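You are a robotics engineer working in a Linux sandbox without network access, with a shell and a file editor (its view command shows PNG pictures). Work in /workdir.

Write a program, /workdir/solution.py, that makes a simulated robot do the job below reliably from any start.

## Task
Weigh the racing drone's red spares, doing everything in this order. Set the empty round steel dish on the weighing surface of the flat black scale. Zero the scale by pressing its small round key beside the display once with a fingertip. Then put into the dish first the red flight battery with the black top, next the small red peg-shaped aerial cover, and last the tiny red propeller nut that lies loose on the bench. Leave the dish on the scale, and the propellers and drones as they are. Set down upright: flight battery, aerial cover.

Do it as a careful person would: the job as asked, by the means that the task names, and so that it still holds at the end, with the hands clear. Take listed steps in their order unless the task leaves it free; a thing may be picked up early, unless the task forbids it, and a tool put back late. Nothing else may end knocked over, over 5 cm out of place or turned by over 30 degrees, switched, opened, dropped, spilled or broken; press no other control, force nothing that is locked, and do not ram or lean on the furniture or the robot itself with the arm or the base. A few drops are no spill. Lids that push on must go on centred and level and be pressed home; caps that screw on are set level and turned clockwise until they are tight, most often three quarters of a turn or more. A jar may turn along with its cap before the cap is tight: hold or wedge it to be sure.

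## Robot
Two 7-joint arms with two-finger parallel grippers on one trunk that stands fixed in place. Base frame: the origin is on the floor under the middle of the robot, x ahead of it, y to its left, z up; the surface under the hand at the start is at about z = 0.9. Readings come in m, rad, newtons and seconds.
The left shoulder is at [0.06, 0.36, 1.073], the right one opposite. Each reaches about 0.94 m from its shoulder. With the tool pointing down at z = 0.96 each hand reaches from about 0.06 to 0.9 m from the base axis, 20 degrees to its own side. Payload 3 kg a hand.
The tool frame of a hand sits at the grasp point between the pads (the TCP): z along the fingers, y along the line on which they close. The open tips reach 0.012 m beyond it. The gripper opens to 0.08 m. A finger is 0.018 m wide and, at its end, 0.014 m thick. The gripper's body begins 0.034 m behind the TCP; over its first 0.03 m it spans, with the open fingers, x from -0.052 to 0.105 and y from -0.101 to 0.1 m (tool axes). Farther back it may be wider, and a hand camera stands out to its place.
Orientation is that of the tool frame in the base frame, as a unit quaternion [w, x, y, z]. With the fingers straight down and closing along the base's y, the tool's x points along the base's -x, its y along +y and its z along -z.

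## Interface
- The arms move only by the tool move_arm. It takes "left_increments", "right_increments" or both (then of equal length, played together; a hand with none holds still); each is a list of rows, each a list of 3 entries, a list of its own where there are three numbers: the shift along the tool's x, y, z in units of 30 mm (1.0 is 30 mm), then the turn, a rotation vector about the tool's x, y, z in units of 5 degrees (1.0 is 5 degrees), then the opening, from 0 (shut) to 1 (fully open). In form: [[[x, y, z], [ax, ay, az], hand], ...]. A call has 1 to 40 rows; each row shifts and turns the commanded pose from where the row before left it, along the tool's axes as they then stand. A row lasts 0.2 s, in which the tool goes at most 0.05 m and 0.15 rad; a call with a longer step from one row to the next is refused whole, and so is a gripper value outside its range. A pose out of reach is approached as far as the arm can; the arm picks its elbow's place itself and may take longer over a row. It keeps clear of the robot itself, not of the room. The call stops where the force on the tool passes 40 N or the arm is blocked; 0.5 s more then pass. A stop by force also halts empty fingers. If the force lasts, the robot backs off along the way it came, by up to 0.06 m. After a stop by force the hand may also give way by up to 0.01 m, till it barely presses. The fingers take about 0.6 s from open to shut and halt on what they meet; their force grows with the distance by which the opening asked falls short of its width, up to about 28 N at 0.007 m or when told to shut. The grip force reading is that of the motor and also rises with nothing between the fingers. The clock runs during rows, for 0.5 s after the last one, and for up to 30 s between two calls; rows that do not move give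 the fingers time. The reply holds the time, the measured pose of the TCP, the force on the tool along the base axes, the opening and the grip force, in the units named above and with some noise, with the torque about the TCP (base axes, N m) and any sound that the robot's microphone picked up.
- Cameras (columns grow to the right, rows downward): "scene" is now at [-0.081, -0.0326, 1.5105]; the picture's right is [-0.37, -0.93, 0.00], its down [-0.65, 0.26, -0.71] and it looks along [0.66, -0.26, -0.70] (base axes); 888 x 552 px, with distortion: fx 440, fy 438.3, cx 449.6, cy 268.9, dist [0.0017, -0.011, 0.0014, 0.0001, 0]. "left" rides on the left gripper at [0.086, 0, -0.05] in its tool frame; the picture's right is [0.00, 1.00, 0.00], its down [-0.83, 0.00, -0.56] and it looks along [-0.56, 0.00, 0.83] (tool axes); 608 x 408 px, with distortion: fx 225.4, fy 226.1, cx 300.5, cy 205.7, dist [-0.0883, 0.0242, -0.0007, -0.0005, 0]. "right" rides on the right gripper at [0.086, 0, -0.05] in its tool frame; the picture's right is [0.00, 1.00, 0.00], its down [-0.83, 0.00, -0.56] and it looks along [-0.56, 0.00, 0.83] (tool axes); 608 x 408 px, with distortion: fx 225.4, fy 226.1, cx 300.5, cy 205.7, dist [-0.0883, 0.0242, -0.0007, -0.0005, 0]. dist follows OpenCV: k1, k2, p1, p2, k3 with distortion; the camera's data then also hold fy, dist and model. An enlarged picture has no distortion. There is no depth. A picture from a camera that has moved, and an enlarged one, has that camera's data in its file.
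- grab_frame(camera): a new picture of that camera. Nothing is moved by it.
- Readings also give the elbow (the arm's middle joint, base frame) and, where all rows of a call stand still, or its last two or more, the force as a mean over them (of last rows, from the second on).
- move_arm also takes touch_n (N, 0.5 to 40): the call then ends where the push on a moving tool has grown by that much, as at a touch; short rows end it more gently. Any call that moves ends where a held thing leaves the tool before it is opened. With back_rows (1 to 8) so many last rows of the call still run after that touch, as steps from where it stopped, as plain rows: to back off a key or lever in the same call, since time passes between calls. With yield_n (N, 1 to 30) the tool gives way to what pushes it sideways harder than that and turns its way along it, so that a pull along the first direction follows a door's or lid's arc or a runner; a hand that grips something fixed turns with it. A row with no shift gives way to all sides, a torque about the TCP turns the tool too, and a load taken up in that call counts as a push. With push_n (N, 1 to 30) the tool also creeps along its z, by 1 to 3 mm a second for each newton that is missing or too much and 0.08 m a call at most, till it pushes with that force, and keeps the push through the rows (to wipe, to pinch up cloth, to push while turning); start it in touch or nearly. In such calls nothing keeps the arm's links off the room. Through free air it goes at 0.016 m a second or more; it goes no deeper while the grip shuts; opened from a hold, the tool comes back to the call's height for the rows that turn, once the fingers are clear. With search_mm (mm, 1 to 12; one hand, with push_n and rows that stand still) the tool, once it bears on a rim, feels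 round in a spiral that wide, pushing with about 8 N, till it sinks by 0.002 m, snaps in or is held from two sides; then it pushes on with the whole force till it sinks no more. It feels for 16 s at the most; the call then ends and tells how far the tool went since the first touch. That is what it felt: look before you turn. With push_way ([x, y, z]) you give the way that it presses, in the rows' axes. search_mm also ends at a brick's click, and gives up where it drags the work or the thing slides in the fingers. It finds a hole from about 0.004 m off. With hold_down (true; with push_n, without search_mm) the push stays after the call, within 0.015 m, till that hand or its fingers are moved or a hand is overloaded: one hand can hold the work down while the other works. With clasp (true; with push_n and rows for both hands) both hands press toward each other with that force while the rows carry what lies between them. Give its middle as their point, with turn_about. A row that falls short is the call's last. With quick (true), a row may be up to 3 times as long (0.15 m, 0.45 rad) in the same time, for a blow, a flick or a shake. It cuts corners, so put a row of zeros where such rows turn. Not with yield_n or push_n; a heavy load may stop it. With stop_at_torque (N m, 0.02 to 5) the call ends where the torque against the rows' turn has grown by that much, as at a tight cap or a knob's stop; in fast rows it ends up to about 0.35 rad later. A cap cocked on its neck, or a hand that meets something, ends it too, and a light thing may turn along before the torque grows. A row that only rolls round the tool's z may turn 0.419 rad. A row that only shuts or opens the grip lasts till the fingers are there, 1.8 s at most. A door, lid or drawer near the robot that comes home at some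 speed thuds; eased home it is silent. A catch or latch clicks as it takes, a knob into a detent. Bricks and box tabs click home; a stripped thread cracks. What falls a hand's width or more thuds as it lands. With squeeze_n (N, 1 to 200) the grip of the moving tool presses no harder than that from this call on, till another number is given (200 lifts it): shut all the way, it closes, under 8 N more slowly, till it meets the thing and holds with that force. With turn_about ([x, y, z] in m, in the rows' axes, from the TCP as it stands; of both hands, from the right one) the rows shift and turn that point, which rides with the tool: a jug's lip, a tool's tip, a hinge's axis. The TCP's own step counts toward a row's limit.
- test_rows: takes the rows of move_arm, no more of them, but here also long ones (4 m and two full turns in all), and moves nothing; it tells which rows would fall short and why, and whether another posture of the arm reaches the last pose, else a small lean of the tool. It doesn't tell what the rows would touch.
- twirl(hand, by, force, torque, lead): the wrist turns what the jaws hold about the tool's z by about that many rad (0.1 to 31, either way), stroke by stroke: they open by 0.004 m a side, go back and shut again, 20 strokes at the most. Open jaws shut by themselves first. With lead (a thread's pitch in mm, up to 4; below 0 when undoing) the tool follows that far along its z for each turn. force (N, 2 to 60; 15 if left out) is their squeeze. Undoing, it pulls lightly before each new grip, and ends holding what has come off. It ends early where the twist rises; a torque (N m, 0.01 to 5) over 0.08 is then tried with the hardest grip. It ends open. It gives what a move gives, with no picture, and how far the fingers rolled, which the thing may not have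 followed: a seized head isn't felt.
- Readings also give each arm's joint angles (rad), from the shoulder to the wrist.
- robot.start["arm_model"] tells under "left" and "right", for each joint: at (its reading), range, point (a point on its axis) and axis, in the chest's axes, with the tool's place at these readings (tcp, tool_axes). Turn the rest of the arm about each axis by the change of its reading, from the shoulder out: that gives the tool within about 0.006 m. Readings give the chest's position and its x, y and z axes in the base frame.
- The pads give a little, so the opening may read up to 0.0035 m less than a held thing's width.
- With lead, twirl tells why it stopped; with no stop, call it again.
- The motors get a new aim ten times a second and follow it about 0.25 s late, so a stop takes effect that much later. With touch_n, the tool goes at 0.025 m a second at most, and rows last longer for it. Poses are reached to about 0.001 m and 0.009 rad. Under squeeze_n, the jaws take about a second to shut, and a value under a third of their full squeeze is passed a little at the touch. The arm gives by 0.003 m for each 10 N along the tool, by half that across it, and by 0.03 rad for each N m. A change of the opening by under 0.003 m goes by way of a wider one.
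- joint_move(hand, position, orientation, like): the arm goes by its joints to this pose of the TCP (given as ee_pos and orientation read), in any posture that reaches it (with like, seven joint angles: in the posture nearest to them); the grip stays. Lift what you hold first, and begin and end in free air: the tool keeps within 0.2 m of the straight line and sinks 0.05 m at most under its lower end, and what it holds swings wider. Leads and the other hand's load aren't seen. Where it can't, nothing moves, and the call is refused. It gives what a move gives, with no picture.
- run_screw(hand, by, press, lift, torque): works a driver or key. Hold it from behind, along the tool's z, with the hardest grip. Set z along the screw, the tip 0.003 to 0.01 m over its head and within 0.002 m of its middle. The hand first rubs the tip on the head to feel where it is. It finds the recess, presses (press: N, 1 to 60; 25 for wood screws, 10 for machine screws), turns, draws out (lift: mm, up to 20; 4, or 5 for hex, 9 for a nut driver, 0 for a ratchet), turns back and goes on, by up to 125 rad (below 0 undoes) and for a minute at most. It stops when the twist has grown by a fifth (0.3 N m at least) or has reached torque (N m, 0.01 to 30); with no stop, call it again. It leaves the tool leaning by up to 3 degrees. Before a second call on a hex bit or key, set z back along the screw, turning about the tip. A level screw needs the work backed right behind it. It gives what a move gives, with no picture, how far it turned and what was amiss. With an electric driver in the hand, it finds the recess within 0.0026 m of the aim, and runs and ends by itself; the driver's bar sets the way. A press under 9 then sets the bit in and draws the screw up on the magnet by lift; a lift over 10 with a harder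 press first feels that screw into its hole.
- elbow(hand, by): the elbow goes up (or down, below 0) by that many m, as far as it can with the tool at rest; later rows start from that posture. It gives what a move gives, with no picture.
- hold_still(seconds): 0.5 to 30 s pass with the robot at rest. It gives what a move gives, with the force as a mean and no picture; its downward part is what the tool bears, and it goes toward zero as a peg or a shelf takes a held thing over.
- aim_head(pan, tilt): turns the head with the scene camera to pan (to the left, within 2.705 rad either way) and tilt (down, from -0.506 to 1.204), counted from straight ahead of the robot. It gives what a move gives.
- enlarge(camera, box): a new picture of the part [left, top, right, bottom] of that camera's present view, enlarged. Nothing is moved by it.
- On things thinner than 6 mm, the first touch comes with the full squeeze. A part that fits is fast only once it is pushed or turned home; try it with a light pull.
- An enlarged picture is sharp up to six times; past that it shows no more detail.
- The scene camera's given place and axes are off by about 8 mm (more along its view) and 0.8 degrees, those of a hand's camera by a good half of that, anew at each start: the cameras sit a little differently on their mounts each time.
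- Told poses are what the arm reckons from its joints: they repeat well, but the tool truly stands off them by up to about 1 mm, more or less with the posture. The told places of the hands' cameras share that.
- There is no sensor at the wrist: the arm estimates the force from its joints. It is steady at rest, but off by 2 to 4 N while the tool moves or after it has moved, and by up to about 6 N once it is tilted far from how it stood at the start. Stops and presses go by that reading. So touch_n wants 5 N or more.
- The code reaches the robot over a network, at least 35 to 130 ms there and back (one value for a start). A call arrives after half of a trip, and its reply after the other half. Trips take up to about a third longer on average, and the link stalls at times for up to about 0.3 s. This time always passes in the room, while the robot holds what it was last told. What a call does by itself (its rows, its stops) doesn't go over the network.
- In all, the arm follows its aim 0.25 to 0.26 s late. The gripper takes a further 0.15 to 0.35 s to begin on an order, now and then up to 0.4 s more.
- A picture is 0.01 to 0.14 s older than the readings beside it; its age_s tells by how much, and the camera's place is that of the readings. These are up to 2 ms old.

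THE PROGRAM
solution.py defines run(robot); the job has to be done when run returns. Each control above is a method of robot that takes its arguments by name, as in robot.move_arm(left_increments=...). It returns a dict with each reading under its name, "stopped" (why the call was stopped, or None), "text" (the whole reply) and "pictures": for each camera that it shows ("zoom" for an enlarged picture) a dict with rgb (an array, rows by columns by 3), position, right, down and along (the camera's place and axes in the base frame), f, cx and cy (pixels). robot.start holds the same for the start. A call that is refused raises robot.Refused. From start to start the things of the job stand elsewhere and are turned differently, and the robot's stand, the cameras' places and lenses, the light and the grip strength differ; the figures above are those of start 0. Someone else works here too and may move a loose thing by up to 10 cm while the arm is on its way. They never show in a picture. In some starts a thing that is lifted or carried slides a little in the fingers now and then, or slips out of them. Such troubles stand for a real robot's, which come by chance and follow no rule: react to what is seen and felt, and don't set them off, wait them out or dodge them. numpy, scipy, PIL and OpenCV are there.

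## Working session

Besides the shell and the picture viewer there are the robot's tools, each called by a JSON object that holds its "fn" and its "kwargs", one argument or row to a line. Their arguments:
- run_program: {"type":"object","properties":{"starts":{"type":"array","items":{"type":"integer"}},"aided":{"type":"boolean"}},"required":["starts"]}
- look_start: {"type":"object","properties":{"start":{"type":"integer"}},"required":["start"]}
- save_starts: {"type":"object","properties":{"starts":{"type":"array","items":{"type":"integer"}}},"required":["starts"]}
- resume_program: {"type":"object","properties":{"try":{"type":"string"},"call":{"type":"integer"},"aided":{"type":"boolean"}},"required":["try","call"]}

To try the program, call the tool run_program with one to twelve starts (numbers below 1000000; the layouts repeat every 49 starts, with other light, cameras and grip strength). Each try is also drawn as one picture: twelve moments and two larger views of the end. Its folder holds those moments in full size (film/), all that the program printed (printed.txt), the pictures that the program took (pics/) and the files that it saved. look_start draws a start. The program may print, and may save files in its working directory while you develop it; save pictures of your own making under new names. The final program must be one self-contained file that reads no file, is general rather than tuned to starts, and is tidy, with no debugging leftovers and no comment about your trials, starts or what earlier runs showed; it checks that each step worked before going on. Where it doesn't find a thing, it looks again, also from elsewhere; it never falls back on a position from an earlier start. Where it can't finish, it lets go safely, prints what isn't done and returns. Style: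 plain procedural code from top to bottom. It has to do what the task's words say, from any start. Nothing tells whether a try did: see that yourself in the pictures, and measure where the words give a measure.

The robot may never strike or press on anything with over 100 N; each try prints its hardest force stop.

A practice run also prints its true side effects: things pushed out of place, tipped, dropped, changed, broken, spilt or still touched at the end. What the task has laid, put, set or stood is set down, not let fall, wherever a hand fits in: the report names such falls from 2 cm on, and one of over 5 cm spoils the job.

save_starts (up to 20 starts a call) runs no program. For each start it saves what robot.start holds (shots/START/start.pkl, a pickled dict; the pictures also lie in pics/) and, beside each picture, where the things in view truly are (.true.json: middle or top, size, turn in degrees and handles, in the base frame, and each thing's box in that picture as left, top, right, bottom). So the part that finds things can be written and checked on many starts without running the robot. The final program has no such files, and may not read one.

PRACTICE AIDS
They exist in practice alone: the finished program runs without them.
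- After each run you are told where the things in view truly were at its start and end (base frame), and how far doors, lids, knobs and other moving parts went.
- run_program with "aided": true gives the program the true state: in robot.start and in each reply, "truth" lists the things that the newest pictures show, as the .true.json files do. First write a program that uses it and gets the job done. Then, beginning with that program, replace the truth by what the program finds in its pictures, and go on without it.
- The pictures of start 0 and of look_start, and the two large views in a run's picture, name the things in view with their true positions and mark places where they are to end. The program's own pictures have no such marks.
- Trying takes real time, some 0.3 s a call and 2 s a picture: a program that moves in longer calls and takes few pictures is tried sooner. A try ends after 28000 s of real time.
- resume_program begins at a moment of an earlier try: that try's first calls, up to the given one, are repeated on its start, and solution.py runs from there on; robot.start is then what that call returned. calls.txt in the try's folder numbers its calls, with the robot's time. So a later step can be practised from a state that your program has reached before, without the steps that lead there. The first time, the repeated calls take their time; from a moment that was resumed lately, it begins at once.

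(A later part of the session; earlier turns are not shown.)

```bash
cd /workdir && cat src/d_move.py
```

```text
# ---------------------------------------------------------------- moving

def command(control, **arguments):
    """Call a control that gives readings, and keep them; gives why it stopped early, if it did."""
    state['readings'] = getattr(state['robot'], control)(**arguments)
    stopped = state['readings']['stopped'] or ''
    if 'left the tool' in stopped:
        state['readings'] = state['robot'].hold_still(seconds=1.0)      # till the empty fingers have shut
    state['bumps'] += 'passed its limit' in stopped
    return stopped


def reading(hand, what):
    return np.array(state['readings'][f'{hand}_{what}'])


def stance_of(hand):
    axes = Rotation.from_quat(np.roll(reading(hand, 'orientation'), -1)).as_matrix()
    return reading(hand, 'ee_pos'), axes, arms[hand]['swivel']


def arrived(hand, stance):
    return norm(stance_of(hand)[0] - stance[0]) < 0.004


def gripping(hand, name):
    least, most = GRIPPED[name]
    return least < reading(hand, 'finger_gap') < most


def still_held(hand):
    """Note where the load is now, if there is one, and tell if the fingers still have it."""
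    if arms[hand]['load']:
        name, (position, axes) = arms[hand]['load']
        tool, tool_turn, _ = stance_of(hand)
        things[name] = (tool + tool_turn @ position, tool_turn @ axes)
        if not gripping(hand, name):
            print(f'The {name} slipped from the fingers.')
            arms[hand]['load'] = None
            set_gap(hand, float(reading(hand, 'finger_gap')) + 0.008)       # in case they still pinch a tip of it
    return arms[hand]['load'] is not None


def send_rows(hand, rows, **options):
    """Play rows of (shift in m, turn in rad), both in the tool's axes."""
    rows = [[(shift / 0.03).tolist(), (np.degrees(twist) / 5).tolist(), arms[hand]['gap'] / 0.08]
            for shift, twist in rows]
    for first in range(0, len(rows), 40):
        stopped = command('move_arm', **{f'{hand}_increments': rows[first:first + 40]}, **options)
        if stopped:
            return stopped
    return None


def follow(hand, poses, step=0.025, **options):
    """Move the tool through poses in straight lines, by at most step a row."""
    rows, (position, axes, _) = [], stance_of(hand)
    for target, target_axes in poses:
        twist = Rotation.from_matrix(axes.T @ target_axes).as_rotvec()
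        count = int(max(norm(target - position) / step, norm(twist) / 0.12)) + 1
        for _ in range(count):
            rows.append(((target - position) @ axes / count, twist / count))
            axes = axes @ Rotation.from_rotvec(twist / count).as_matrix()
        position = target
    return send_rows(hand, rows, **options)


def set_gap(hand, gap, **options):
    arms[hand]['gap'] = gap
    send_rows(hand, [(np.zeros(3), np.zeros(3))] * 2, **options)


def swing(hand, postures):
    """Go through postures joint by joint, which keeps the elbow where it was planned; stop if it is not there."""
    for joints in np.clip(postures, *RANGES):
        position, axes, arms[hand]['swivel'] = stance_at(hand, joints)
        like = joints - arms[hand]['drift']
        try:
            stopped = command('joint_move', hand=hand, position=position.tolist(), like=like.tolist(),
                              orientation=np.roll(Rotation.from_matrix(axes).as_quat(), 1).tolist())
            arms[hand]['drift'] = np.clip(reading(hand, 'joint angles') - like, -0.2, 0.2)
        except state['robot'].Refused:
            stopped = follow(hand, [(position, axes)], 0.015)
        swivel = stance_at(hand, reading(hand, 'joint angles'))[2]
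        if stopped or abs(swivel - arms[hand]['swivel']) > 25:
            arms[hand].update(swivel=swivel, drift=0.0)
            return stopped or 'the elbow strayed'
    return None


def untwist(hand):
    """Where the arm has wound itself up so that a joint move would swing wide, unwind it high over the bench."""
    stance = stance_of(hand)
    halfway = (posture(hand, *stance)[0] + reading(hand, 'joint angles')) / 2
    if norm(frames(hand, halfway)[-1][0] - stance[0]) > 0.015:
        high = raised(hand, stance, max(1.28 - stance[0][2], 0))
        follow(hand, [high[:2]])
        swing(hand, [posture(hand, *high)[0]])


def shift_to(hand, stance, step=0.02, **options):
    """A short move to a stance, with nothing in the way."""
    joints, reached = posture(hand, *stance)
    here = stance_of(hand)
    arms[hand]['swivel'] = stance[2]
    if reached and stretched(joints) and (norm(stance[0] - here[0]) > 0.06 or abs(stance[2]) > 20):
        start, known = posture(hand, *here)
        start = start if known else reading(hand, 'joint angles')
        return swing(hand, np.linspace(start, joints, int(norm(stance[0] - here[0]) / (2.5 * step)) + 2)[1:])
    return follow(hand, [stance[:2]], step, **options)


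def between(corners, step):
    """Postures along the lines that join these ones, no joint turning by more than step at a time."""
    return np.vstack([corners[0]] + [np.linspace(start, end, int(abs(end - start).max() / step) + 2)[1:]
                                     for start, end in zip(corners, corners[1:])])


def load_room(hand, joints):
    """The room around the load in each posture, as a share of what is wanted."""
    name, held = arms[hand]['load']
    points = placed(*frames(hand, joints)[-1], placed(*held, hull(name)))
    return room(points - UP * (HOVER[name] - 0.014), name).min(-1) / 0.014


def level_ways(hand, start, end):
    """Ways (cost, postures) straight from one stance to another on which a load is not tilted more than it must be.

    The tool turns about the vertical, evenly or else late.
    """
    change, along = end[1] @ start[1].T, np.linspace(0, 1, 40)
    yaw, ways = Rotation.from_matrix(change).as_euler('ZXY', degrees=True)[0], []
    tilt = Rotation.from_matrix(spin(-yaw) @ change).as_rotvec()
    for whole, lateness in itertools.product((yaw, yaw - 360 * np.sign(yaw)), (1, 2, 4)):
        share = along ** lateness
        axes = spin(whole * share) @ Rotation.from_rotvec(share[:, None] * tilt).as_matrix() @ start[1]
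        joints, reached = posture(hand, np.linspace(start[0], end[0], 40), axes, start[2] + share * (end[2] - start[2]))
        steps = abs(np.diff(joints, axis=0)).max(1)
        if reached[1:-1].all() and steps.max() < 0.5 and len(ways) < 2:
            knots = np.flatnonzero(np.diff(np.r_[0, steps.clip(0.02).cumsum()] // 0.1))
            ways.append((0.01 * lateness, joints[np.unique(np.r_[0, knots, 39])]))
    return ways


def joint_ways(hand, start, end):
    """Ways (cost, postures) by the joints from one stance to another; a stretched arm may draw back on the way."""
    first, last = posture(hand, *start)[0], posture(hand, *end)[0]
    ways = [(0, [first, last])]
    for (position, axes, swivel), joints in ((start, first), (end, last)):
        back, reached = posture(hand, position - 0.1 * unit((position - shoulder(hand)) * [1, 1, 0]), axes, swivel)
        if reached and stretched(joints):
            ways.append((0.02, [first, back, last]))
    return ways


def route(hand, goal):
    """The postures of the lowest clear way from above where the tool is to above a stance.

    The arm's links need no more room than they have at either end.
    """
    ends, gap = (stance_of(hand), goal), float(reading(hand, 'finger_gap'))
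    name = arms[hand]['load'] and arms[hand]['load'][0]
    lowest, wanted, options = min(end[0][2] for end in ends), COMFORT.copy(), []
    for end in ends:
        wanted[:4] = clearances(hand, posture(hand, *end)[0], gap, name, BENCH)[:4].clip(0.006, wanted[:4])
    for level in np.arange(lowest, 1.36, 0.012):
        above = [raised(hand, end, max(level - end[0][2], 0)) for end in ends]
        ways = level_ways(hand, *above) if name else []
        for cost, corners in ways + [(cost + 0.25 * bool(ways), corners) for cost, corners in joint_ways(hand, *above)]:
            path = between(corners, 0.05)
            share = ease(hand, path, gap, name, BENCH, wanted).min()
            if name:
                share = min(share, load_room(hand, path).min())
            options.append((share - 1.5 * level - cost, corners))
        merit, corners = max(options, key=lambda option: option[0])
        if merit > 0.99 - 1.5 * level:
            break
    return skim(hand, between(corners, 0.15), lowest, wanted) if name else between(corners, 0.3)


def skim(hand, knots, lowest, wanted):
    """Let a way down till the load just clears what is under it, so that it has little way to fall."""
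    gap, name = float(reading(hand, 'finger_gap')), arms[hand]['load'][0]
    drops, floors = np.arange(0, 0.3, 0.003), np.full(len(knots), lowest)
    for k in range(len(knots) - 1):
        for joints in np.linspace(knots[k], knots[k + 1], 6):
            stance = stance_at(hand, joints)
            column, reached = posture(hand, *raised(hand, stance, -drops))
            share = ease(hand, column, gap, name, BENCH, wanted)
            clear = (reached >= reached[0]) & (share >= min(share[0], 0.8)) & (load_room(hand, column) > 1)
            floors[k:k + 2] = floors[k:k + 2].clip(stance[0][2] - (drops * clear.cumprod()).max())
    stances = [stance_at(hand, joints) for joints in knots]
    return np.array([posture(hand, *raised(hand, stance, min(floor - stance[0][2], 0)))[0]
                     for stance, floor in zip(stances, floors)])


def glide(hand, poses):
    """Go through poses in rows. These let the elbow sag, so it is raised now and then where the tool leans far."""
    arms[hand]['swivel'] = 0.0
    halts = sorted([k for k, (_, axes) in enumerate(poses) if k and axes[2, 2] > -0.85][::-3])
    for start, end in zip([0] + halts, halts + [len(poses)]):
        if start and abs(stance_at(hand, reading(hand, 'joint angles'))[2]) > 15:
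            command('elbow', hand=hand, by=0.2)
        if follow(hand, poses[start:end], 0.018 if arms[hand]['load'] else 0.035):
            break


def pass_along(hand, path, goal):
    """Go through postures and on to a stance: by the joints as long as the elbow's place matters, then in rows."""
    stances = [stance_at(hand, joints) for joints in path]
    tight = [stretched(joints) or abs(stance[2]) > 10 for joints, stance in zip(path, stances)]
    count = len(np.trim_zeros(tight, 'b'))
    if count and (shift_to(hand, stances[0]) or swing(hand, path[1:count])):
        return
    if count == len(path):
        shift_to(hand, goal)
    else:
        glide(hand, [stance[:2] for stance in stances[count:] + [goal]])


def travel(hand, goal):
    """Take a hand, and what it holds, over everything in its way to a stance. Tells if both got there."""
    loaded, bumps = arms[hand]['load'] is not None, state['bumps']
    for _ in range(3):
        if stretched(posture(hand, *goal)[0]) and not loaded:
            untwist(hand)
        pass_along(hand, route(hand, goal), goal)
        if (loaded and not still_held(hand)) or state['bumps'] > bumps:
            return False
        if arrived(hand, goal):
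            return True
    return False


def waiting(hand):
    """The stance, high at its side, in which a hand is out of the way."""
    return np.array([0.42, 0.45 * SIDE[hand], 1.33]), tool_axes(-50 * SIDE[hand]), 0.0


def park(hand):
    if not arms[hand]['parked']:
        travel(hand, waiting(hand))
        arms[hand]['parked'] = True


def engage(hand):
    """One hand works at a time; the other one waits."""
    park('left' if hand == 'right' else 'right')
    arms[hand]['parked'] = False


# ---------------------------------------------------------------- looking

def snap(camera, box=None):
    if camera in SIDE:
        command('hold_still', seconds=0.5)
    if box:
        picture = state['robot'].enlarge(camera=camera, box=box)['pictures']['zoom']
    else:
        picture = state['robot'].grab_frame(camera=camera)['pictures'][camera]
    view = make_view(camera, picture)
    if camera in SIDE:
        mask_fingers(view, *stance_of(camera)[:2], reading(camera, 'finger_gap'))
    if gains:
        classify(view)
    return view


def snap_head(point):
    """An enlarged picture from the head around a point."""
    size = np.array(state['head']['seen'].shape[::-1])
    corner = np.clip(project(state['head'], point) - size / 4.4, 0, size - size / 2.2 - 1)
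    return snap('scene', np.r_[corner, corner + size / 2.2].astype(int).tolist())


# Where each hand stops to look on its flight over the bench.
LOOKOUTS = {
    'left': [(x, y, 1.24) for x, y in ((0.33, 0.3), (0.37, 0.2), (0.47, 0.25), (0.5, 0.13),
                                       (0.6, 0.17), (0.66, 0.08), (0.75, 0.1))],
    'right': [(x, y, 1.19) for x, y in ((0.32, -0.32), (0.34, -0.24), (0.42, -0.28), (0.47, -0.2), (0.57, -0.24),
                                        (0.6, -0.13), (0.68, -0.14), (0.72, -0.05), (0.78, -0.1))],
}
# The least score of a fit on the bench, and on the scale, against which dark things stand out less.
FOUND = {'scale': (0.5, 0.5), 'dish': (0.48, 0.48), 'battery': (0.58, 0.54), 'cover': (0.6, 0.55), 'nut': (0.45, 0.45)}


def fly_over(shift):
    """Pairs of views side by side, taken by each hand at its lookouts moved by a shift."""
    views = []
    for hand, lookouts in LOOKOUTS.items():
        for k, lookout in enumerate(np.add(lookouts, shift)):
            axes = tool_axes((30 - 216 * k / (len(lookouts) - 1)) * SIDE[hand], 15 if k % 2 else 30)
            for aside in (-0.02, 0.02):
                follow(hand, [(lookout + aside * axes[:, 1], axes)], 0.04)
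                views.append(snap(hand))
        follow(hand, [waiting(hand)[:2]], 0.04)
    return views


def survey():
    """Fly both hands over the bench, calibrate the cameras, map the clutter and find the things."""
    command('aim_head', pan=-0.1, tilt=0.75)
    for hand in SIDE:
        position, axes, _ = stance_of(hand)
        follow(hand, [(position * [1, 1, 0] + UP * 1.28, axes), (waiting(hand)[0], tool_axes(0))], 0.04)
        arms[hand]['gap'] = 0.004
    state['head'] = snap('scene')
    overviews = [state['head'], snap_head(np.array([0.55, -0.08, BENCH]))]
    views = fly_over(0)
    calibrate(overviews + views)
    for camera in mounts:
        gains[camera] = white_balance([view for view in overviews + views if view['camera'] == camera])
    for view in overviews + views:
        classify(view)
    map_heights(views)
    centre = np.array([0.62, 0.0, BENCH])
    for name in HEIGHT:
        if not accept(name, locate(name, overviews + views[::2], centre, 0.45)):
            again = [snap('scene')] + fly_over((-0.04, 0, 0.01))[1::2]
            if not accept(name, locate(name, again, centre, 0.55), 0.8):
                raise RuntimeError(f'the {name} is nowhere to be seen')
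    map_clutter()


def accept(name, fit, strictness=1.0):
    """Take a fit as the thing's pose if it is good enough."""
    good = fit[0] > 0 and fit[0] > strictness * FOUND[name][int(ground(name, fit[1])[2] > BENCH)]
    if good:
        things[name] = fit[1:]
    return good


def look_over(point, yaw, height=0.19):
    """A view down on a point from a free hand, with the tool turned as near to that yaw as it can be."""
    yaws, leans, backs, rises = lattice(range(-180, 180, 20), (15, 35), (0, 0.06, 0.12), (0, 0.05, 0.1, 0.16)).T
    axes, options = tool_axes(yaws, leans), []
    for hand in SIDE:
        eye = point - backs[:, None] * unit((point - shoulder(hand)) * [1, 1, 0]) + UP * (height + rises[:, None])
        position = eye - apply(axes, HAND_CAMERA) - 0.05 * spin(yaws)[..., 0]
        joints, reached = posture(hand, position, axes, 0 * yaws)
        merit = (3 * ease(hand, joints, 0.04) + 0.5 * np.cos(np.radians(yaws - yaw)) - 4 * backs - 4 * rises
                 + 20 * (room(position) - 0.06).clip(max=0) - 0.5 * arms[hand]['parked']
                 - 0.5 * stretched(joints) - 3 * strain(joints) - 9 * ~reached)
        options.append((merit.max(), hand, (position[merit.argmax()], axes[merit.argmax()], 0.0)))
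    _, hand, stance = max(options, key=lambda option: option[0])
    engage(hand)
    travel(hand, stance)
    return snap(hand)


def views_around(point, height=0.19):
    """Views down on a point from three sides, and one from the head."""
    return [look_over(point, yaw if point[1] < 0.15 else -yaw, height) for yaw in (170, 90, 10)] + [snap_head(point)]


def search(name):
    """Find a thing that may have moved: first around where it was, then all over the bench."""
    last = ground(name, middle(name))
    around = [np.array([x, y, BENCH]) for x in (0.4, 0.6, 0.8) for y in (-0.25, -0.05, 0.15)]
    for point in [last] + sorted(around, key=lambda spot: norm(spot - last)):
        if accept(name, locate(name, [mask_load(name, view) for view in views_around(point)], point, 0.18)):
            return
    raise RuntimeError(f'the {name} is nowhere to be seen')
```

```bash
cd /workdir && cat src/e_job.py src/z_dev.py
```

```text
# ---------------------------------------------------------------- picking and placing

def all_grasps(name):
    """Both hands' grasps as (merit, hand, stance), the best first; those like one that failed count for less."""
    grasps = []
    for hand in SIDE:
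        for merit, stance in plan_grasps(hand, name):
            failures = sum(norm(stance[0] - position) < 0.01 and np.trace(stance[1].T @ axes) > 2.85
                           for position, axes, _ in state['failed'])
            merit = max(merit - 0.15 * failures, min(merit, 0))
            grasps.append((merit - 0.1 * failures - 0.1 * (hand == 'left'), hand, stance))
    if not grasps:
        raise RuntimeError(f'the {name} is out of reach')
    return sorted(grasps, key=lambda grasp: -grasp[0])


def pick(hand, name, stance, confirmed):
    """Come down on a thing, looking at it on the way, grip it and lift it. Tells if that worked.

    Unless its place has just been confirmed, the hand turns back where it does not see the thing.
    """
    engage(hand)
    arms[hand]['gap'] = OPENING[name]
    over = {'dish': 0.05, 'battery': 0.045, 'cover': 0.032, 'nut': 0.02}[name]
    if not travel(hand, raised(hand, stance, over + 0.05)):
        return False
    for height in (over, 0):
        fit = refine(name, [snap(hand)], *things[name], 0.003)
        shift = fit[1] - things[name][0]
        if norm(shift) < 0.008 and accept(name, fit, 0.75):
            stance = (stance[0] + shift, *stance[1:])
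        elif not confirmed:
            return False
        shift_to(hand, raised(hand, stance, height), 0.005, touch_n=9)
        if stance_of(hand)[0][2] > stance[0][2] + height + 0.01:
            break
    if arrived(hand, stance):
        if name == 'nut':
            feel_down(hand)
        set_gap(hand, 0.0, squeeze_n=14 if name in ('cover', 'nut') else 200)
    if arms[hand]['gap'] or not gripping(hand, name):
        set_gap(hand, OPENING[name])
        shift_to(hand, raised(hand, stance_of(hand), over))
        return False
    position, axes = held_as(name, stance_of(hand))
    if name != 'dish':
        position[1] -= (position - axes[:, 2] * (position @ axes[:, 2]))[1]     # the fingers centre it
    arms[hand]['load'] = (name, (position, axes))
    draw_out(hand, name)
    shift_to(hand, raised(hand, stance_of(hand), HOVER[name] + 0.005), 0.008)
    return still_held(hand)


def feel_down(hand):
    """Lower the fingertips onto what the flat nut lies on, and slide them around it.

    The scale's edge would tip under the touch. Where the nut has rolled under that edge, the scale is eased aside.
    """
    position, axes, _ = stance_of(hand)
    if abs(things['nut'][0][2] - BENCH - HEIGHT['scale']) > 0.005:
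        follow(hand, [(position - UP * 0.006, axes)], 0.001, touch_n=5)
        position = stance_of(hand)[0] + UP * 0.0003
    way = (middle('nut') - position) * [1, 1, 0]
    way *= norm(way) > 0.003
    follow(hand, [(position, axes), (position + way, axes)], 0.002)
    if distance_to('scale', middle('nut')) < 0.02:
        for name in things.keys() - {'nut'}:
            if middle(name)[2] > middle('nut')[2]:
                things[name] = (things[name][0] + 0.7 * way, things[name][1])


def draw_out(hand, name):
    """Slide the load out from under whatever overhangs it, such as a propeller's blade."""
    position, axes, swivel = stance_of(hand)
    far, yaws = lattice(np.linspace(0, 1, 12), range(0, 360, 20)).T
    shifts = (0.025 + 1.4 * RADIUS[name]) * far[:, None] * spin(yaws)[..., 0]
    points = point_of(name, hull(name)) + UP * 0.015
    if room(points + UP * 0.02, name).min() < 0.008:
        joints, reached = posture(hand, position + shifts, axes, np.full(len(shifts), swivel))
        merit = (ramp(room(points + shifts[:, None], name).min(1), 0, 0.014)
                 + ease(hand, joints, OPENING[name], name) - 0.4 * far - 9 * ~reached)
        shift = shifts[merit.argmax()]
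        for share in (0, 1):
            shift_to(hand, (position + share * shift + UP * 0.002, axes, swivel), 0.005)


def lower(hand):
    """Lower the load till it touches. Tells if that was low enough for it to be borne."""
    name = arms[hand]['load'][0]
    snap(hand), snap_head(middle(name))  #DEBUG
    for _ in range(4):
        position, axes, _ = stance_of(hand)
        drop = point_of(name, hull(name))[:, 2].min() - ground(name, middle(name))[2]
        touched = follow(hand, [(position - UP * (max(drop, 0) + 0.008), axes)], 0.002, touch_n=6)
        if not still_held(hand):
            break
        if touched and position[2] - stance_of(hand)[0][2] > drop - HOVER[name]:
            return True
    return False


def let_go(hand):
    """Open the fingers, at first only a little, and rise clear of the load."""
    name = arms[hand]['load'][0]
    set_gap(hand, float(reading(hand, 'finger_gap')) + 0.006)
    set_gap(hand, OPENING[name] - 0.004)
    arms[hand]['load'] = None
    axes = things[name][1]
    things[name] = (ground(name, middle(name)), spin(np.degrees(np.arctan2(axes[1, 0], axes[0, 0]))))
    shift_to(hand, raised(hand, stance_of(hand), 0.08), 0.01)


def watch_dish(views):
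    """Note it if these views show that the dish has been moved, along with what is in it."""
    fit = locate('dish', views, things['dish'][0], 0.11)
    shift, contents = fit[1] - things['dish'][0], [name for name in SPARES if in_place(name)]
    if norm(shift) > 0.01 and accept('dish', fit):
        for name in contents:
            things[name] = (things[name][0] + shift, things[name][1])


def put(hand, goals):
    """Set the load down on the best of the goals, or else on the bench. Tells if it was held to the end."""
    name, held = arms[hand]['load']
    if goals is in_dish:
        watch_dish([snap_head(middle('dish'))])
    for places in (goals, on_bench):
        stance = plan_place(hand, name, held, stance_of(hand), places(name))[1]
        borne = stance and travel(hand, raised(hand, stance, HOVER[name] + 0.005)) and lower(hand)
        if not still_held(hand):
            return False
        if borne:
            break
    let_go(hand)
    return True


def touch(hand, stance, force):
    """Bring the shut fingertips down to a stance and on till they feel that force. Tells if the hand got there."""
    engage(hand)
    arms[hand]['gap'] = 0.0
    if not travel(hand, raised(hand, stance, 0.06)):
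        return False
    shift_to(hand, raised(hand, stance, 0.012))
    follow(hand, [(stance[0] - UP * 0.006, stance[1])], 0.002, touch_n=force)
    return True


def graspable(name, **poses):
    """The merit of the best grasp of a thing, supposing that some things had these poses."""
    actual = dict(things)
    things.update(poses)
    best = max((merit for hand in SIDE for merit, _ in plan_grasps(hand, name)), default=-9)
    things.update(actual)
    return best


def plan_nudge(name):
    """The stroke over free ground after which a lying thing is easiest to grasp: merit, hand, stance, stroke."""
    position, axes = things[name]
    top = 2 * middle(name) - ground(name, middle(name))
    tops = [top + offset * axes[:, 2] for offset in ((0, -0.02, 0.02) if name == 'battery' else (0,))]
    points, options = point_of(name, hull(name)) * [1, 1, 0] + top * UP, [(-9, None, None, None)]
    for length, yaw in lattice((0.025, 0.055), range(0, 360, 40)):
        stroke = length * spin(yaw)[:, 0]
        free = room(np.linspace(points, points + stroke, 8), name).clip(max=0.004).mean(1)
        if free.min() > free[0] - 0.0001:
            merit, hand, stance = plan_touch(name, tops - 0.005 * unit(stroke), stroke, (0, -20, 20, 40))
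            if merit > 0.3:
                merit = 0.3 * merit - 4 * length + graspable(name, **{name: (position + stroke, axes)})
                options.append((merit, hand, stance, stroke))
    return max(options, key=lambda option: option[0])


def nudge(name):
    """Draw a thing that lies in a tight spot into the open, with the fingertips on its top. Tells if it could."""
    _, hand, stance, stroke = plan_nudge(name)
    if hand is None or not touch(hand, stance, 5):
        return False
    position, axes, _ = stance_of(hand)
    press = -0.0012 * UP
    follow(hand, [(position + shift, axes) for shift in (press, stroke + press, stroke + 0.004 * UP)], 0.002)
    shift_to(hand, raised(hand, stance_of(hand), 0.06))
    search(name)
    return True


def look_at_scale():
    """Find the scale and what is on it anew, after the hand has met something where it expected nothing."""
    for name in things:
        if name == 'scale' or things[name][0][2] > BENCH + 0.01:
            search(name)
    state['bumps'] = 0


def transfer(name, goals, confirmed):
    """One attempt at moving a thing to a goal, or to a better place for a new grasp; then look at it."""
    grasps = all_grasps(name)
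    goals = goals if upright(name) else on_bench
    merit, hand, stance = plan_transfer(name, grasps, goals(name))
    awkward = merit < min(grasps[0][0] - 0.15, -1 if name in state['set_aside'] else 0.3)
    if awkward and goals is not on_bench:
        goals = on_bench
        merit, hand, stance = plan_transfer(name, grasps, goals(name))
    if hand is None or clearances(hand, posture(hand, *stance)[0], OPENING[name], name, BENCH)[:7].min() < -0.008:
        raise RuntimeError(f'there is no room to grasp the {name}')
    done = pick(hand, name, stance, confirmed) and put(hand, goals)
    if not done:
        state['failed'].append(stance)
    elif goals is on_bench:
        state['set_aside'].append(name)
    if not (done and accept(name, locate(name, [snap(hand)], things[name][0], 0.018)) and upright(name)):
        search(name)
    if state['bumps']:
        look_at_scale()
    return done


def in_place(name):
    """Whether a thing, as last seen, is where the job wants it."""
    if name == 'dish':
        return norm(things[name][0] - point_of('scale', PAN)) < 0.014
    inside = norm(things[name][0] - point_of('dish', UP * DISH_FLOOR[1])) < DISH_FLOOR[0] - RADIUS[name] / 2
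    return inside and upright(name)


def bring(name, goals):
    """Move a thing to one of the goals. If it falls there, it is taken up again and set down."""
    confirmed, fallen_in = False, 0
    for _ in range(16):
        before = middle(name)
        done = transfer(name, goals, confirmed)
        there = (done and upright(name)) if goals is on_bench else in_place(name)
        fallen_in = fallen_in + 1 if there else 0
        if there and (done or fallen_in > 3):
            return
        confirmed = norm(middle(name) - before) < 0.005
        for stuck in (confirmed and not done, False, False):
            if upright(name) or not (stuck or graspable(name) < -0.4) or not nudge(name):
                break
    raise RuntimeError(f'the {name} does not get to its place')


def cut_off(name):
    """Whether the dish and the battery, once on the scale, would be in the arm's way, or add to a tight reach."""
    now, actual = graspable(name), dict(things)
    for other, goals in (('dish', on_scale), ('battery', in_dish)):
        spots, axes, costs = goals(other)
        things[other] = (spots[costs.argmin()], axes[0])
    later = graspable(name)
    things.update(actual)
    state['cut'] = now, later  #DEBUG
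    return later < max(now - 0.15, -0.6)


# ---------------------------------------------------------------- the scale

def read_display():
    """Look at the display: how long its writing is, or None if it is not where it should be."""
    view = look_over(point_of('scale', DISPLAY), 150)
    step = 0.0005
    across, along = np.arange(-0.018, 0.018, step), np.arange(-0.036, 0.036, step)
    row, column, _ = pixels(view, point_of('scale', DISPLAY + lattice(across, along, [0])))
    colour = balanced(view)[row, column].reshape(len(across), -1, 3)
    r, g, b = cv2.split(cv2.GaussianBlur(colour, (0, 0), 2))
    green = ndimage.binary_opening((g > r + 1) & (g > b + 3), iterations=2)
    state['green'] = green.mean()  #DEBUG
    rows, columns = (np.flatnonzero(green.mean(axis) > 0.45) for axis in (1, 0))
    if len(rows) < 20 or len(columns) < 40:
        return None
    ink = colour[..., 1] < 0.75 * ndimage.grey_closing(colour[..., 1], 11)
    ink = ndimage.binary_opening(ink[rows[0] + 6:rows[-1] - 5, columns[0] + 6:columns[-1] - 5])
    written = np.flatnonzero(ink.sum(0) > 2)
    return np.ptp(written) * step if len(written) else None


def press_key():
    """Press the zero key. Tells if it clicked."""
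    _, hand, stance = plan_touch('scale', [point_of('scale', KEY)])
    clicked = touch(hand, stance, 7) and 'click' in state['readings']['text']
    shift_to(hand, raised(hand, stance_of(hand), 0.06))
    return clicked


def zero_scale():
    """Press the key with the dish in its place; a press that took is never repeated."""
    for _ in range(4):
        before = read_display()
        if before is None:
            search('scale')
        if not in_place('dish'):
            bring('dish', on_scale)
            continue
        clicked = press_key()
        after = read_display()
        if after and after < ZERO_WRITING:
            return
        if clicked:
            print('The key clicked, but zero could not be read on the display.')
            return
    raise RuntimeError('the zero key does not respond')


# ---------------------------------------------------------------- the job

def check_result():
    """Look into the dish from three sides, and put back what has left its place."""
    views = views_around(things['dish'][0], 0.22)
    watch_dish(views)
    for name in SPARES:
        if not (accept(name, locate(name, views, things[name][0], 0.02), 0.85) and in_place(name)):
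            search(name)
        if not in_place(name):
            bring(name, in_dish)
    if norm(things['dish'][0] - point_of('scale', PAN)) > 0.03:
        print('Not done: the dish has left the middle of the weighing surface.')


def run(robot):
    state.update(robot=robot, readings=robot.start, set_aside=[], failed=[], bumps=0,
                 outlines={name: outline(name, 0.35 * SIGHTS, 500) for name in ('scale', *SPARES)})
    mounts.update({camera: np.zeros(6) for camera in ('scene', 'left', 'right')})
    arms.update({hand: {'gap': 0.08, 'swivel': 0.0, 'drift': 0.0, 'load': None, 'parked': True} for hand in SIDE})
    to_do = ['dish onto the scale', 'zeroing', 'battery into the dish', 'cover into the dish', 'nut into the dish']
    try:
        survey()
        if cut_off('cover'):
            bring('cover', on_bench)
        bring('dish', on_scale)
        to_do.pop(0)
        zero_scale()
        to_do.pop(0)
        for name in SPARES:
            bring(name, in_dish)
            to_do.pop(0)
        check_result()
    except (RuntimeError, robot.Refused) as trouble:
        print(f'Stopped because {trouble}. Not done: {", ".join(to_do) or "the last check"}.')
    for hand in SIDE:
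        if still_held(hand):
            put(hand, on_bench)
        park(hand)




# ---- development shim
import pickle, time, traceback
np.set_printoptions(precision=3, suppress=True, linewidth=220)
_LOG = open('log.txt', 'w')
_T = {}; _V = []; _S = []
_N = {'scale': 'kitchen scale', 'dish': 'steel parts dish', 'battery': 'flight battery', 'cover': 'aerial cover', 'nut': 'propeller nut'}
def _log(*a):
    print('%5.0f' % state['readings']['time'], *a, file=_LOG, flush=True)
def _desc(h, st):
    if st is None: return 'None'
    y, b, l = Rotation.from_matrix(st[1] @ np.diag([-1., 1, -1])).as_euler('ZXY', degrees=True)
    return '%s %s y%.0f l%.0f b%.0f s%.0f' % (h[0], np.round(st[0], 4).tolist(), y, l, b, st[2])
def _true(n):
    t = _T.get(_N[n])
    return '' if not t else 'TRUE %s yaw %s tilt %s foot %s' % (t['centre'], t.get('yaw'), t.get('tilt'), t['foot_top_z'][0])
class _Robot:
    def __init__(s, r): s.r = r; s.start = r.start; s.Refused = r.Refused; s.n = 0
    def __getattr__(s, k):
        def f(**a):
            s.n += 1
            try: r = getattr(s.r, k)(**a)
            except s.Refused as e:
                _log('   REFUSED', k, e); raise
            for t in r.get('truth') or []:
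                if t['name'] == 'propeller nut':
                    c = t['centre']; near = any(arms[h]['load'] and arms[h]['load'][0] == 'nut' and norm(stance_of(h)[0] - c) < .03 for h in arms)
                    if not (near or c[2] < .925 or ('steel parts dish' in _T and norm(np.subtract(c, _T['steel parts dish']['centre'])) < .07)): continue
                o = _T.get(t['name']); held = [_N[arms[h]['load'][0]] for h in arms if arms[h]['load']]
                if o and t['name'] in _N.values() and t['name'] not in held and norm(np.subtract(o['centre'], t['centre'])) > .004: _log('SHIFT', t['name'], o['centre'], t['centre'], t.get('tilt'))
                _T[t['name']] = t
            if k in ('move_arm', 'joint_move', 'elbow') and gains:
                h = a.get('hand') or list(a)[0].split('_')[0]; state['readings'] = r; st = stance_of(h)
                q = reading(h, 'joint angles'); F = frames(h, q); u = unit(F[4][0] - F[0][0]); e = F[3][0] - F[0][0]; l = unit(np.cross(UP, u))
                _log('   #%d' % s.n, k[0], _desc(h, st), 'sw%.0f' % (-SIDE[h] * np.degrees(np.arctan2(e @ l, e @ np.cross(u, l)))), 'q', ','.join('%.1f' % x for x in q[:4]), 'gap', r[h + '_finger_gap'], 'F', r[h + '_wrist_force'], r['stopped'] or '', *[l for l in r['text'].split('\n') if 'heard' in l])
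            return r
        return f
def _wrap(name, before=None, after=None):
    g = globals()[name]
    def f(*a, **k):
        if before: _log(name, before(*a, **k))
        r = g(*a, **k)
        if after: _log(name, '->', after(r, *a, **k))
        return r
    globals()[name] = f
def _fit(r, n, fit, *a):
    if fit[1] is None: return n + ' nothing'
    return '%s %s %.2f %s z%s yaw %.0f %s' % (n, r, fit[0], fit[1] + fit[2][:, 2] * HEIGHT[n] / 2, np.round(fit[2][:, 2], 1), np.degrees(np.arctan2(fit[2][1, 0], fit[2][0, 0])), _true(n))
def _keep(v, *a):
    _V.append(({k: (cv2.imencode('.png', x)[1] if k in ('rgb', 'seen') else x) for k, x in v.items() if k not in ('classes', 'colour')}, dict(_T), dict(things), {h: (stance_of(h), dict(arms[h])) for h in SIDE}))
    held = [arms[h]['load'][0] for h in SIDE if arms[h]['load'] and h == v['camera']]
    if held: _log('HELD', held[0], middle(held[0]), _true(held[0]))
    return 'view %d %s' % (len(_V) - 1, v['camera'])
def _shares(h, n, st):
    if st is None: return ''
    return np.round(1000 * clearances(h, posture(h, *st)[0], OPENING[n] - .002, n, ground(n, st[0])[2])).astype(int)
_wrap('accept', after=_fit); _wrap('snap', after=_keep)
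_wrap('pick', lambda h, n, st, k: '%s %s %s' % (n, _desc(h, st), _shares(h, n, st)), lambda r, *a: r)
_wrap('put', lambda h, g: g.__name__, lambda r, *a: r); _wrap('search', lambda n: n); _wrap('nudge', lambda n: n); _wrap('lower', lambda h: _shares(h, arms[h]['load'][0], raised(h, stance_of(h), -.02)))
_wrap('plan_transfer', after=lambda r, n, g, *a: '%s %.2f of %.2f' % (n, r[0], g[0][0]))
_wrap('cut_off', after=lambda r, n: '%s %s' % (r, np.round(state['cut'], 2))); _wrap('read_display', after=lambda r: '%s %.2f' % (r, state['green'])); _wrap('press_key', after=lambda r: r)
_wrap('travel', after=lambda r, h, g: 'ok' if r else 'FAILED ' + _desc(h, g))
def _route(r, h, g):
    n = arms[h]['load'] and arms[h]['load'][0]; z = frames(h, r)[-1][0][:, 2]
    return '%s z %s %s %s' % (n, np.round(z if n else z.max(), 2), np.round(1000 * clearances(h, between(r, .03), float(reading(h, 'finger_gap')), n, BENCH).min(0)).astype(int), '%.0f' % (14 * load_room(h, between(r, .03)).min()) if n else '')
_wrap('route', after=_route)
_run = run
def run(robot):
    t = time.time()
    try: _run(_Robot(robot))
    except Exception: traceback.print_exc(); _log(traceback.format_exc())
    if 'dish' in things:
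        c = project(state['head'], middle('dish') + UP * .02); state['robot'].enlarge(camera='scene', box=[int(c[0] - 89), int(c[1] - 55), int(c[0] + 89), int(c[1] + 55)])
    for n in _N: _log('END', n, _true(n))
    _log('real %.0f cpu %.0f' % (time.time() - t, time.process_time()))
    pickle.dump((_V, dict(mounts), dict(gains), {k: state.get(k) for k in ('heights', 'bare')}), open('views.pkl', 'wb'))
```

```bash
cd /workdir && sed -n 300,430p runs/052_start1019/calls.txt | tr '\n' ';' ; echo; ls runs/052_start1019/pics | grep png | tail -50 | tr '\n' ' '
```

```text
300 513.8 s hold_still;301 513.9 s grab_frame;302 514.0 s enlarge;303 521.8 s move_arm;304 522.9 s hold_still;305 523.0 s grab_frame;306 531.8 s move_arm;307 532.6 s move_arm;308 533.8 s hold_still;309 533.9 s grab_frame;310 537.0 s move_arm;311 538.2 s hold_still;312 538.3 s grab_frame;313 538.5 s enlarge;314 546.7 s move_arm;315 547.9 s hold_still;316 548.1 s grab_frame;317 551.2 s move_arm;318 552.3 s hold_still;319 552.5 s grab_frame;320 561.3 s move_arm;321 563.4 s move_arm;322 564.5 s hold_still;323 564.6 s grab_frame;324 564.8 s enlarge;325 573.4 s move_arm;326 574.6 s elbow;327 575.4 s move_arm;328 576.6 s hold_still;329 576.7 s grab_frame;330 585.4 s move_arm;331 588.0 s move_arm;332 588.9 s move_arm;333 590.1 s hold_still;334 590.2 s grab_frame;335 591.6 s move_arm;336 592.4 s move_arm;337 593.5 s hold_still;338 593.7 s grab_frame;339 593.9 s enlarge;340 601.8 s move_arm;341 602.9 s hold_still;342 603.1 s grab_frame;343 605.0 s move_arm;344 606.1 s hold_still;345 606.2 s grab_frame;346 609.8 s move_arm;347 610.9 s hold_still;348 611.0 s grab_frame;349 611.2 s enlarge;350 617.4 s move_arm;351 618.6 s hold_still;352 618.8 s grab_frame;353 621.1 s move_arm;354 622.3 s hold_still;355 622.4 s grab_frame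;356 626.8 s move_arm;357 628.0 s hold_still;358 628.1 s grab_frame;359 628.3 s enlarge;360 636.5 s move_arm;361 637.6 s hold_still;362 637.7 s grab_frame;363 646.4 s move_arm;364 647.7 s move_arm;365 648.5 s move_arm;366 649.9 s hold_still;367 650.0 s grab_frame;368 652.3 s move_arm;369 653.5 s hold_still;370 653.6 s grab_frame;371 653.8 s enlarge;372 663.2 s move_arm;373 664.8 s move_arm;374 666.0 s elbow;375 666.8 s move_arm;376 668.0 s hold_still;377 668.1 s grab_frame;378 674.8 s move_arm;379 679.7 s move_arm;380 680.8 s hold_still;381 681.1 s grab_frame;382 686.5 s move_arm;383 687.6 s hold_still;384 687.8 s grab_frame;385 687.9 s enlarge;386 693.7 s move_arm;387 694.8 s elbow;388 695.6 s move_arm;389 696.6 s move_arm;390 697.6 s elbow;391 698.4 s move_arm;392 699.5 s move_arm;393 700.4 s elbow;394 701.3 s move_arm;395 702.4 s hold_still;396 702.6 s grab_frame;397 704.4 s move_arm;398 705.4 s elbow;399 710.5 s move_arm;400 711.5 s move_arm;401 712.5 s elbow;402 713.3 s move_arm;403 714.4 s move_arm;404 715.3 s elbow;405 716.1 s move_arm;406 717.3 s hold_still;407 717.4 s grab_frame;408 718.6 s move_arm;409 719.5 s elbow;410 720.3 s move_arm;411 721.4 s move_arm;412 722.3 s elbow;413 723.2 s move_arm;414 724.2 s move_arm;415 725.1 s elbow;416 726.0 s move_arm;417 727.1 s hold_still;418 727.2 s grab_frame;419 727.4 s enlarge;420 729.0 s move_arm;421 730.0 s elbow;422 730.8 s move_arm;423 731.6 s move_arm;424 732.6 s elbow;425 733.4 s move_arm;426 734.3 s move_arm;427 735.3 s elbow;428 736.1 s move_arm;
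279_right.png 282_right.png 283_zoom.png 287_right.png 290_right.png 294_zoom.png 302_right.png 306_left.png 310_left.png 316_zoom.png 322_left.png 327_left.png 330_left.png 331_zoom.png 334_left.png 340_left.png 343_left.png 344_zoom.png 347_left.png 351_left.png 355_left.png 356_zoom.png 359_left.png 362_left.png 366_left.png 367_zoom.png 373_left.png 378_left.png 382_left.png 383_zoom.png 386_left.png 390_left.png 393_left.png 394_zoom.png 397_left.png 400_left.png 403_left.png 404_zoom.png 408_left.png 413_left.png 416_left.png 417_zoom.png 423_left.png 428_right.png 431_right.png 432_zoom.png 443_right.png 455_right.png 466_right.png 467_zoom.png 
```

```bash
cd /workdir && sed -n 130,300p runs/052_start1019/calls.txt | tr '\n' ';' ; echo; ls runs/052_start1019/pics | grep png | tail -80 | head -40 | tr '\n' ' '; ls; ls tmp | head -80
```

```text
130 198.2 s move_arm;131 199.4 s hold_still;132 199.5 s grab_frame;133 202.6 s move_arm;134 203.8 s hold_still;135 203.9 s grab_frame;136 206.8 s move_arm;137 208.7 s move_arm;138 209.6 s move_arm;139 211.4 s move_arm;140 212.6 s move_arm;141 212.8 s enlarge;142 216.4 s move_arm;143 218.0 s hold_still;144 219.5 s move_arm;145 225.7 s move_arm;146 226.8 s hold_still;147 226.9 s grab_frame;148 232.3 s move_arm;149 233.4 s hold_still;150 233.5 s grab_frame;151 237.1 s move_arm;152 238.2 s hold_still;153 238.4 s grab_frame;154 238.5 s enlarge;155 245.7 s move_arm;156 246.9 s hold_still;157 247.0 s grab_frame;158 250.0 s move_arm;159 251.2 s hold_still;160 251.3 s grab_frame;161 254.2 s move_arm;162 256.2 s move_arm;163 257.5 s move_arm;164 263.4 s move_arm;165 265.0 s move_arm;166 266.6 s move_arm;167 267.5 s move_arm;168 270.7 s move_arm;169 272.1 s move_arm;170 273.5 s move_arm;171 276.0 s move_arm;172 277.1 s hold_still;173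 277.3 s grab_frame;174 278.7 s move_arm;175 281.1 s move_arm;176 286.4 s move_arm;177 287.5 s hold_still;178 287.7 s grab_frame;179 292.4 s move_arm;180 293.5 s hold_still;181 293.7 s grab_frame;182 297.4 s move_arm;183 298.5 s hold_still;184 298.6 s grab_frame;185 298.8 s enlarge;186 305.2 s move_arm;187 306.4 s hold_still;188 306.5 s grab_frame;189 309.5 s move_arm;190 310.7 s hold_still;191 310.8 s grab_frame;192 313.5 s move_arm;193 315.4 s move_arm;194 316.7 s move_arm;195 316.8 s enlarge;196 322.7 s move_arm;197 325.9 s move_arm;198 327.4 s move_arm;199 328.6 s move_arm;200 331.1 s move_arm;201 332.2 s hold_still;202 332.3 s grab_frame;203 334.4 s move_arm;204 336.7 s joint_move;205 337.9 s joint_move;206 339.2 s joint_move;207 340.5 s joint_move;208 341.9 s joint_move;209 343.2 s joint_move;210 344.5 s joint_move;211 345.4 s move_arm;212 346.5 s hold_still;213 346.6 s grab_frame;214 349.6 s move_arm;215 350.7 s hold_still;216 350.9 s grab_frame;217 353.8 s move_arm;218 356.0 s move_arm;219 357.4 s move_arm;220 359.5 s move_arm;221 360.5 s joint_move;222 361.5 s joint_move;223 362.7 s joint_move;224 364.4 s move_arm;225 366.2 s move_arm;226 368.4 s move_arm;227 369.5 s elbow;228 371.5 s move_arm;229 372.3 s move_arm;230 375.5 s move_arm;231 377.0 s move_arm;232 378.4 s move_arm;233 380.6 s move_arm;234 381.8 s hold_still;235 382.0 s grab_frame;236 383.7 s move_arm;237 386.6 s move_arm;238 387.7 s hold_still;239 387.8 s grab_frame;240 393.2 s move_arm;241 394.3 s hold_still;242 394.4 s grab_frame;243 398.0 s move_arm;244 399.1 s hold_still;245 399.2 s grab_frame;246 399.4 s enlarge;247 403.9 s move_arm;248 405.1 s hold_still;249 405.2 s grab_frame;250 408.0 s move_arm;251 409.2 s hold_still;252 409.4 s grab_frame;253 411.7 s move_arm;254 413.7 s move_arm;255 415.0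 s move_arm;256 415.1 s enlarge;257 422.4 s move_arm;258 425.5 s move_arm;259 427.6 s move_arm;260 429.0 s move_arm;261 431.4 s move_arm;262 432.6 s hold_still;263 432.7 s grab_frame;264 440.3 s move_arm;265 446.5 s move_arm;266 447.7 s hold_still;267 447.8 s grab_frame;268 450.6 s move_arm;269 451.8 s hold_still;270 451.9 s grab_frame;271 453.7 s move_arm;272 455.3 s move_arm;273 456.3 s move_arm;274 458.3 s move_arm;275 459.6 s move_arm;276 459.7 s enlarge;277 463.8 s move_arm;278 465.4 s hold_still;279 466.9 s move_arm;280 472.2 s move_arm;281 473.3 s hold_still;282 473.5 s grab_frame;283 481.6 s move_arm;284 482.4 s move_arm;285 483.6 s hold_still;286 483.7 s grab_frame;287 487.0 s move_arm;288 488.1 s hold_still;289 488.3 s grab_frame;290 488.5 s enlarge;291 495.6 s move_arm;292 496.8 s hold_still;293 497.0 s grab_frame;294 505.7 s move_arm;295 506.5 s move_arm;296 507.4 s move_arm;297 508.5 s hold_still;298 508.7 s grab_frame;299 512.6 s move_arm;300 513.8 s hold_still;
113_right.png 116_right.png 120_right.png 126_right.png 129_right.png 142_right.png 145_right.png 154_right.png 157_right.png 161_right.png 167_zoom.png 174_right.png 178_right.png 181_right.png 182_zoom.png 186_right.png 189_right.png 203_right.png 209_right.png 213_right.png 216_right.png 217_zoom.png 220_right.png 224_right.png 228_zoom.png 236_right.png 248_right.png 251_right.png 272_right.png 276_right.png 279_right.png 282_right.png 283_zoom.png 287_right.png 290_right.png 294_zoom.png 302_right.png 306_left.png 310_left.png 316_zoom.png build.sh
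dev
pics
runs
shots
solution.py
src
start0
tmp
V25.pkl
a.png
a.txt
b.png
b.txt
bat.pkl
cal12_left.npz
cal12_right.npz
e.py
final_048.py
final_051.py
hm2.npz
map.png
mount10.pkl
mount17.pkl
mount25.pkl
mount2_10.pkl
mount2_17.pkl
mount2_25.pkl
mount2_3.pkl
mount2_35.pkl
mount2_5.pkl
mount2_6.pkl
mount3.pkl
mount5.pkl
mount6.pkl
o1
o1.txt
o2
o2.txt
occ.npz
raw_031_start39.pkl
raw_031_start8.pkl
raw_035_start11.pkl
raw_035_start16.pkl
raw_035_start44.pkl
raw_035_start7.pkl
sh.py
sol.py
src_028
src_030
src_035
src_037
src_038
src_044
src_048
src_051
t.py
v.py
v2.py
v3.py
v4.py
world10.pkl
world17.pkl
world25.pkl
world3.pkl
world35.pkl
world5.pkl
world6.pkl
```

```bash
cd /workdir && python - <<'E'
import glob, cv2, numpy as np, os
fs=sorted(glob.glob('runs/052_start1019/pics/*.png'))
fs=[f for f in fs if 270<=int(os.path.basename(f)[:3])<=331]
ims=[]
for f in fs[-12:]:
    im=cv2.resize(cv2.imread(f),(608,408)); cv2.putText(im,os.path.basename(f),(5,20),0,0.7,(0,255,0),2); ims.append(im)
while len(ims)%3: ims.append(ims[0]*0)
cv2.imwrite('tmp/m1019.png',np.vstack([np.hstack(ims[i:i+3]) for i in range(0,len(ims),3)]))
E
```

```text
(no output)
```

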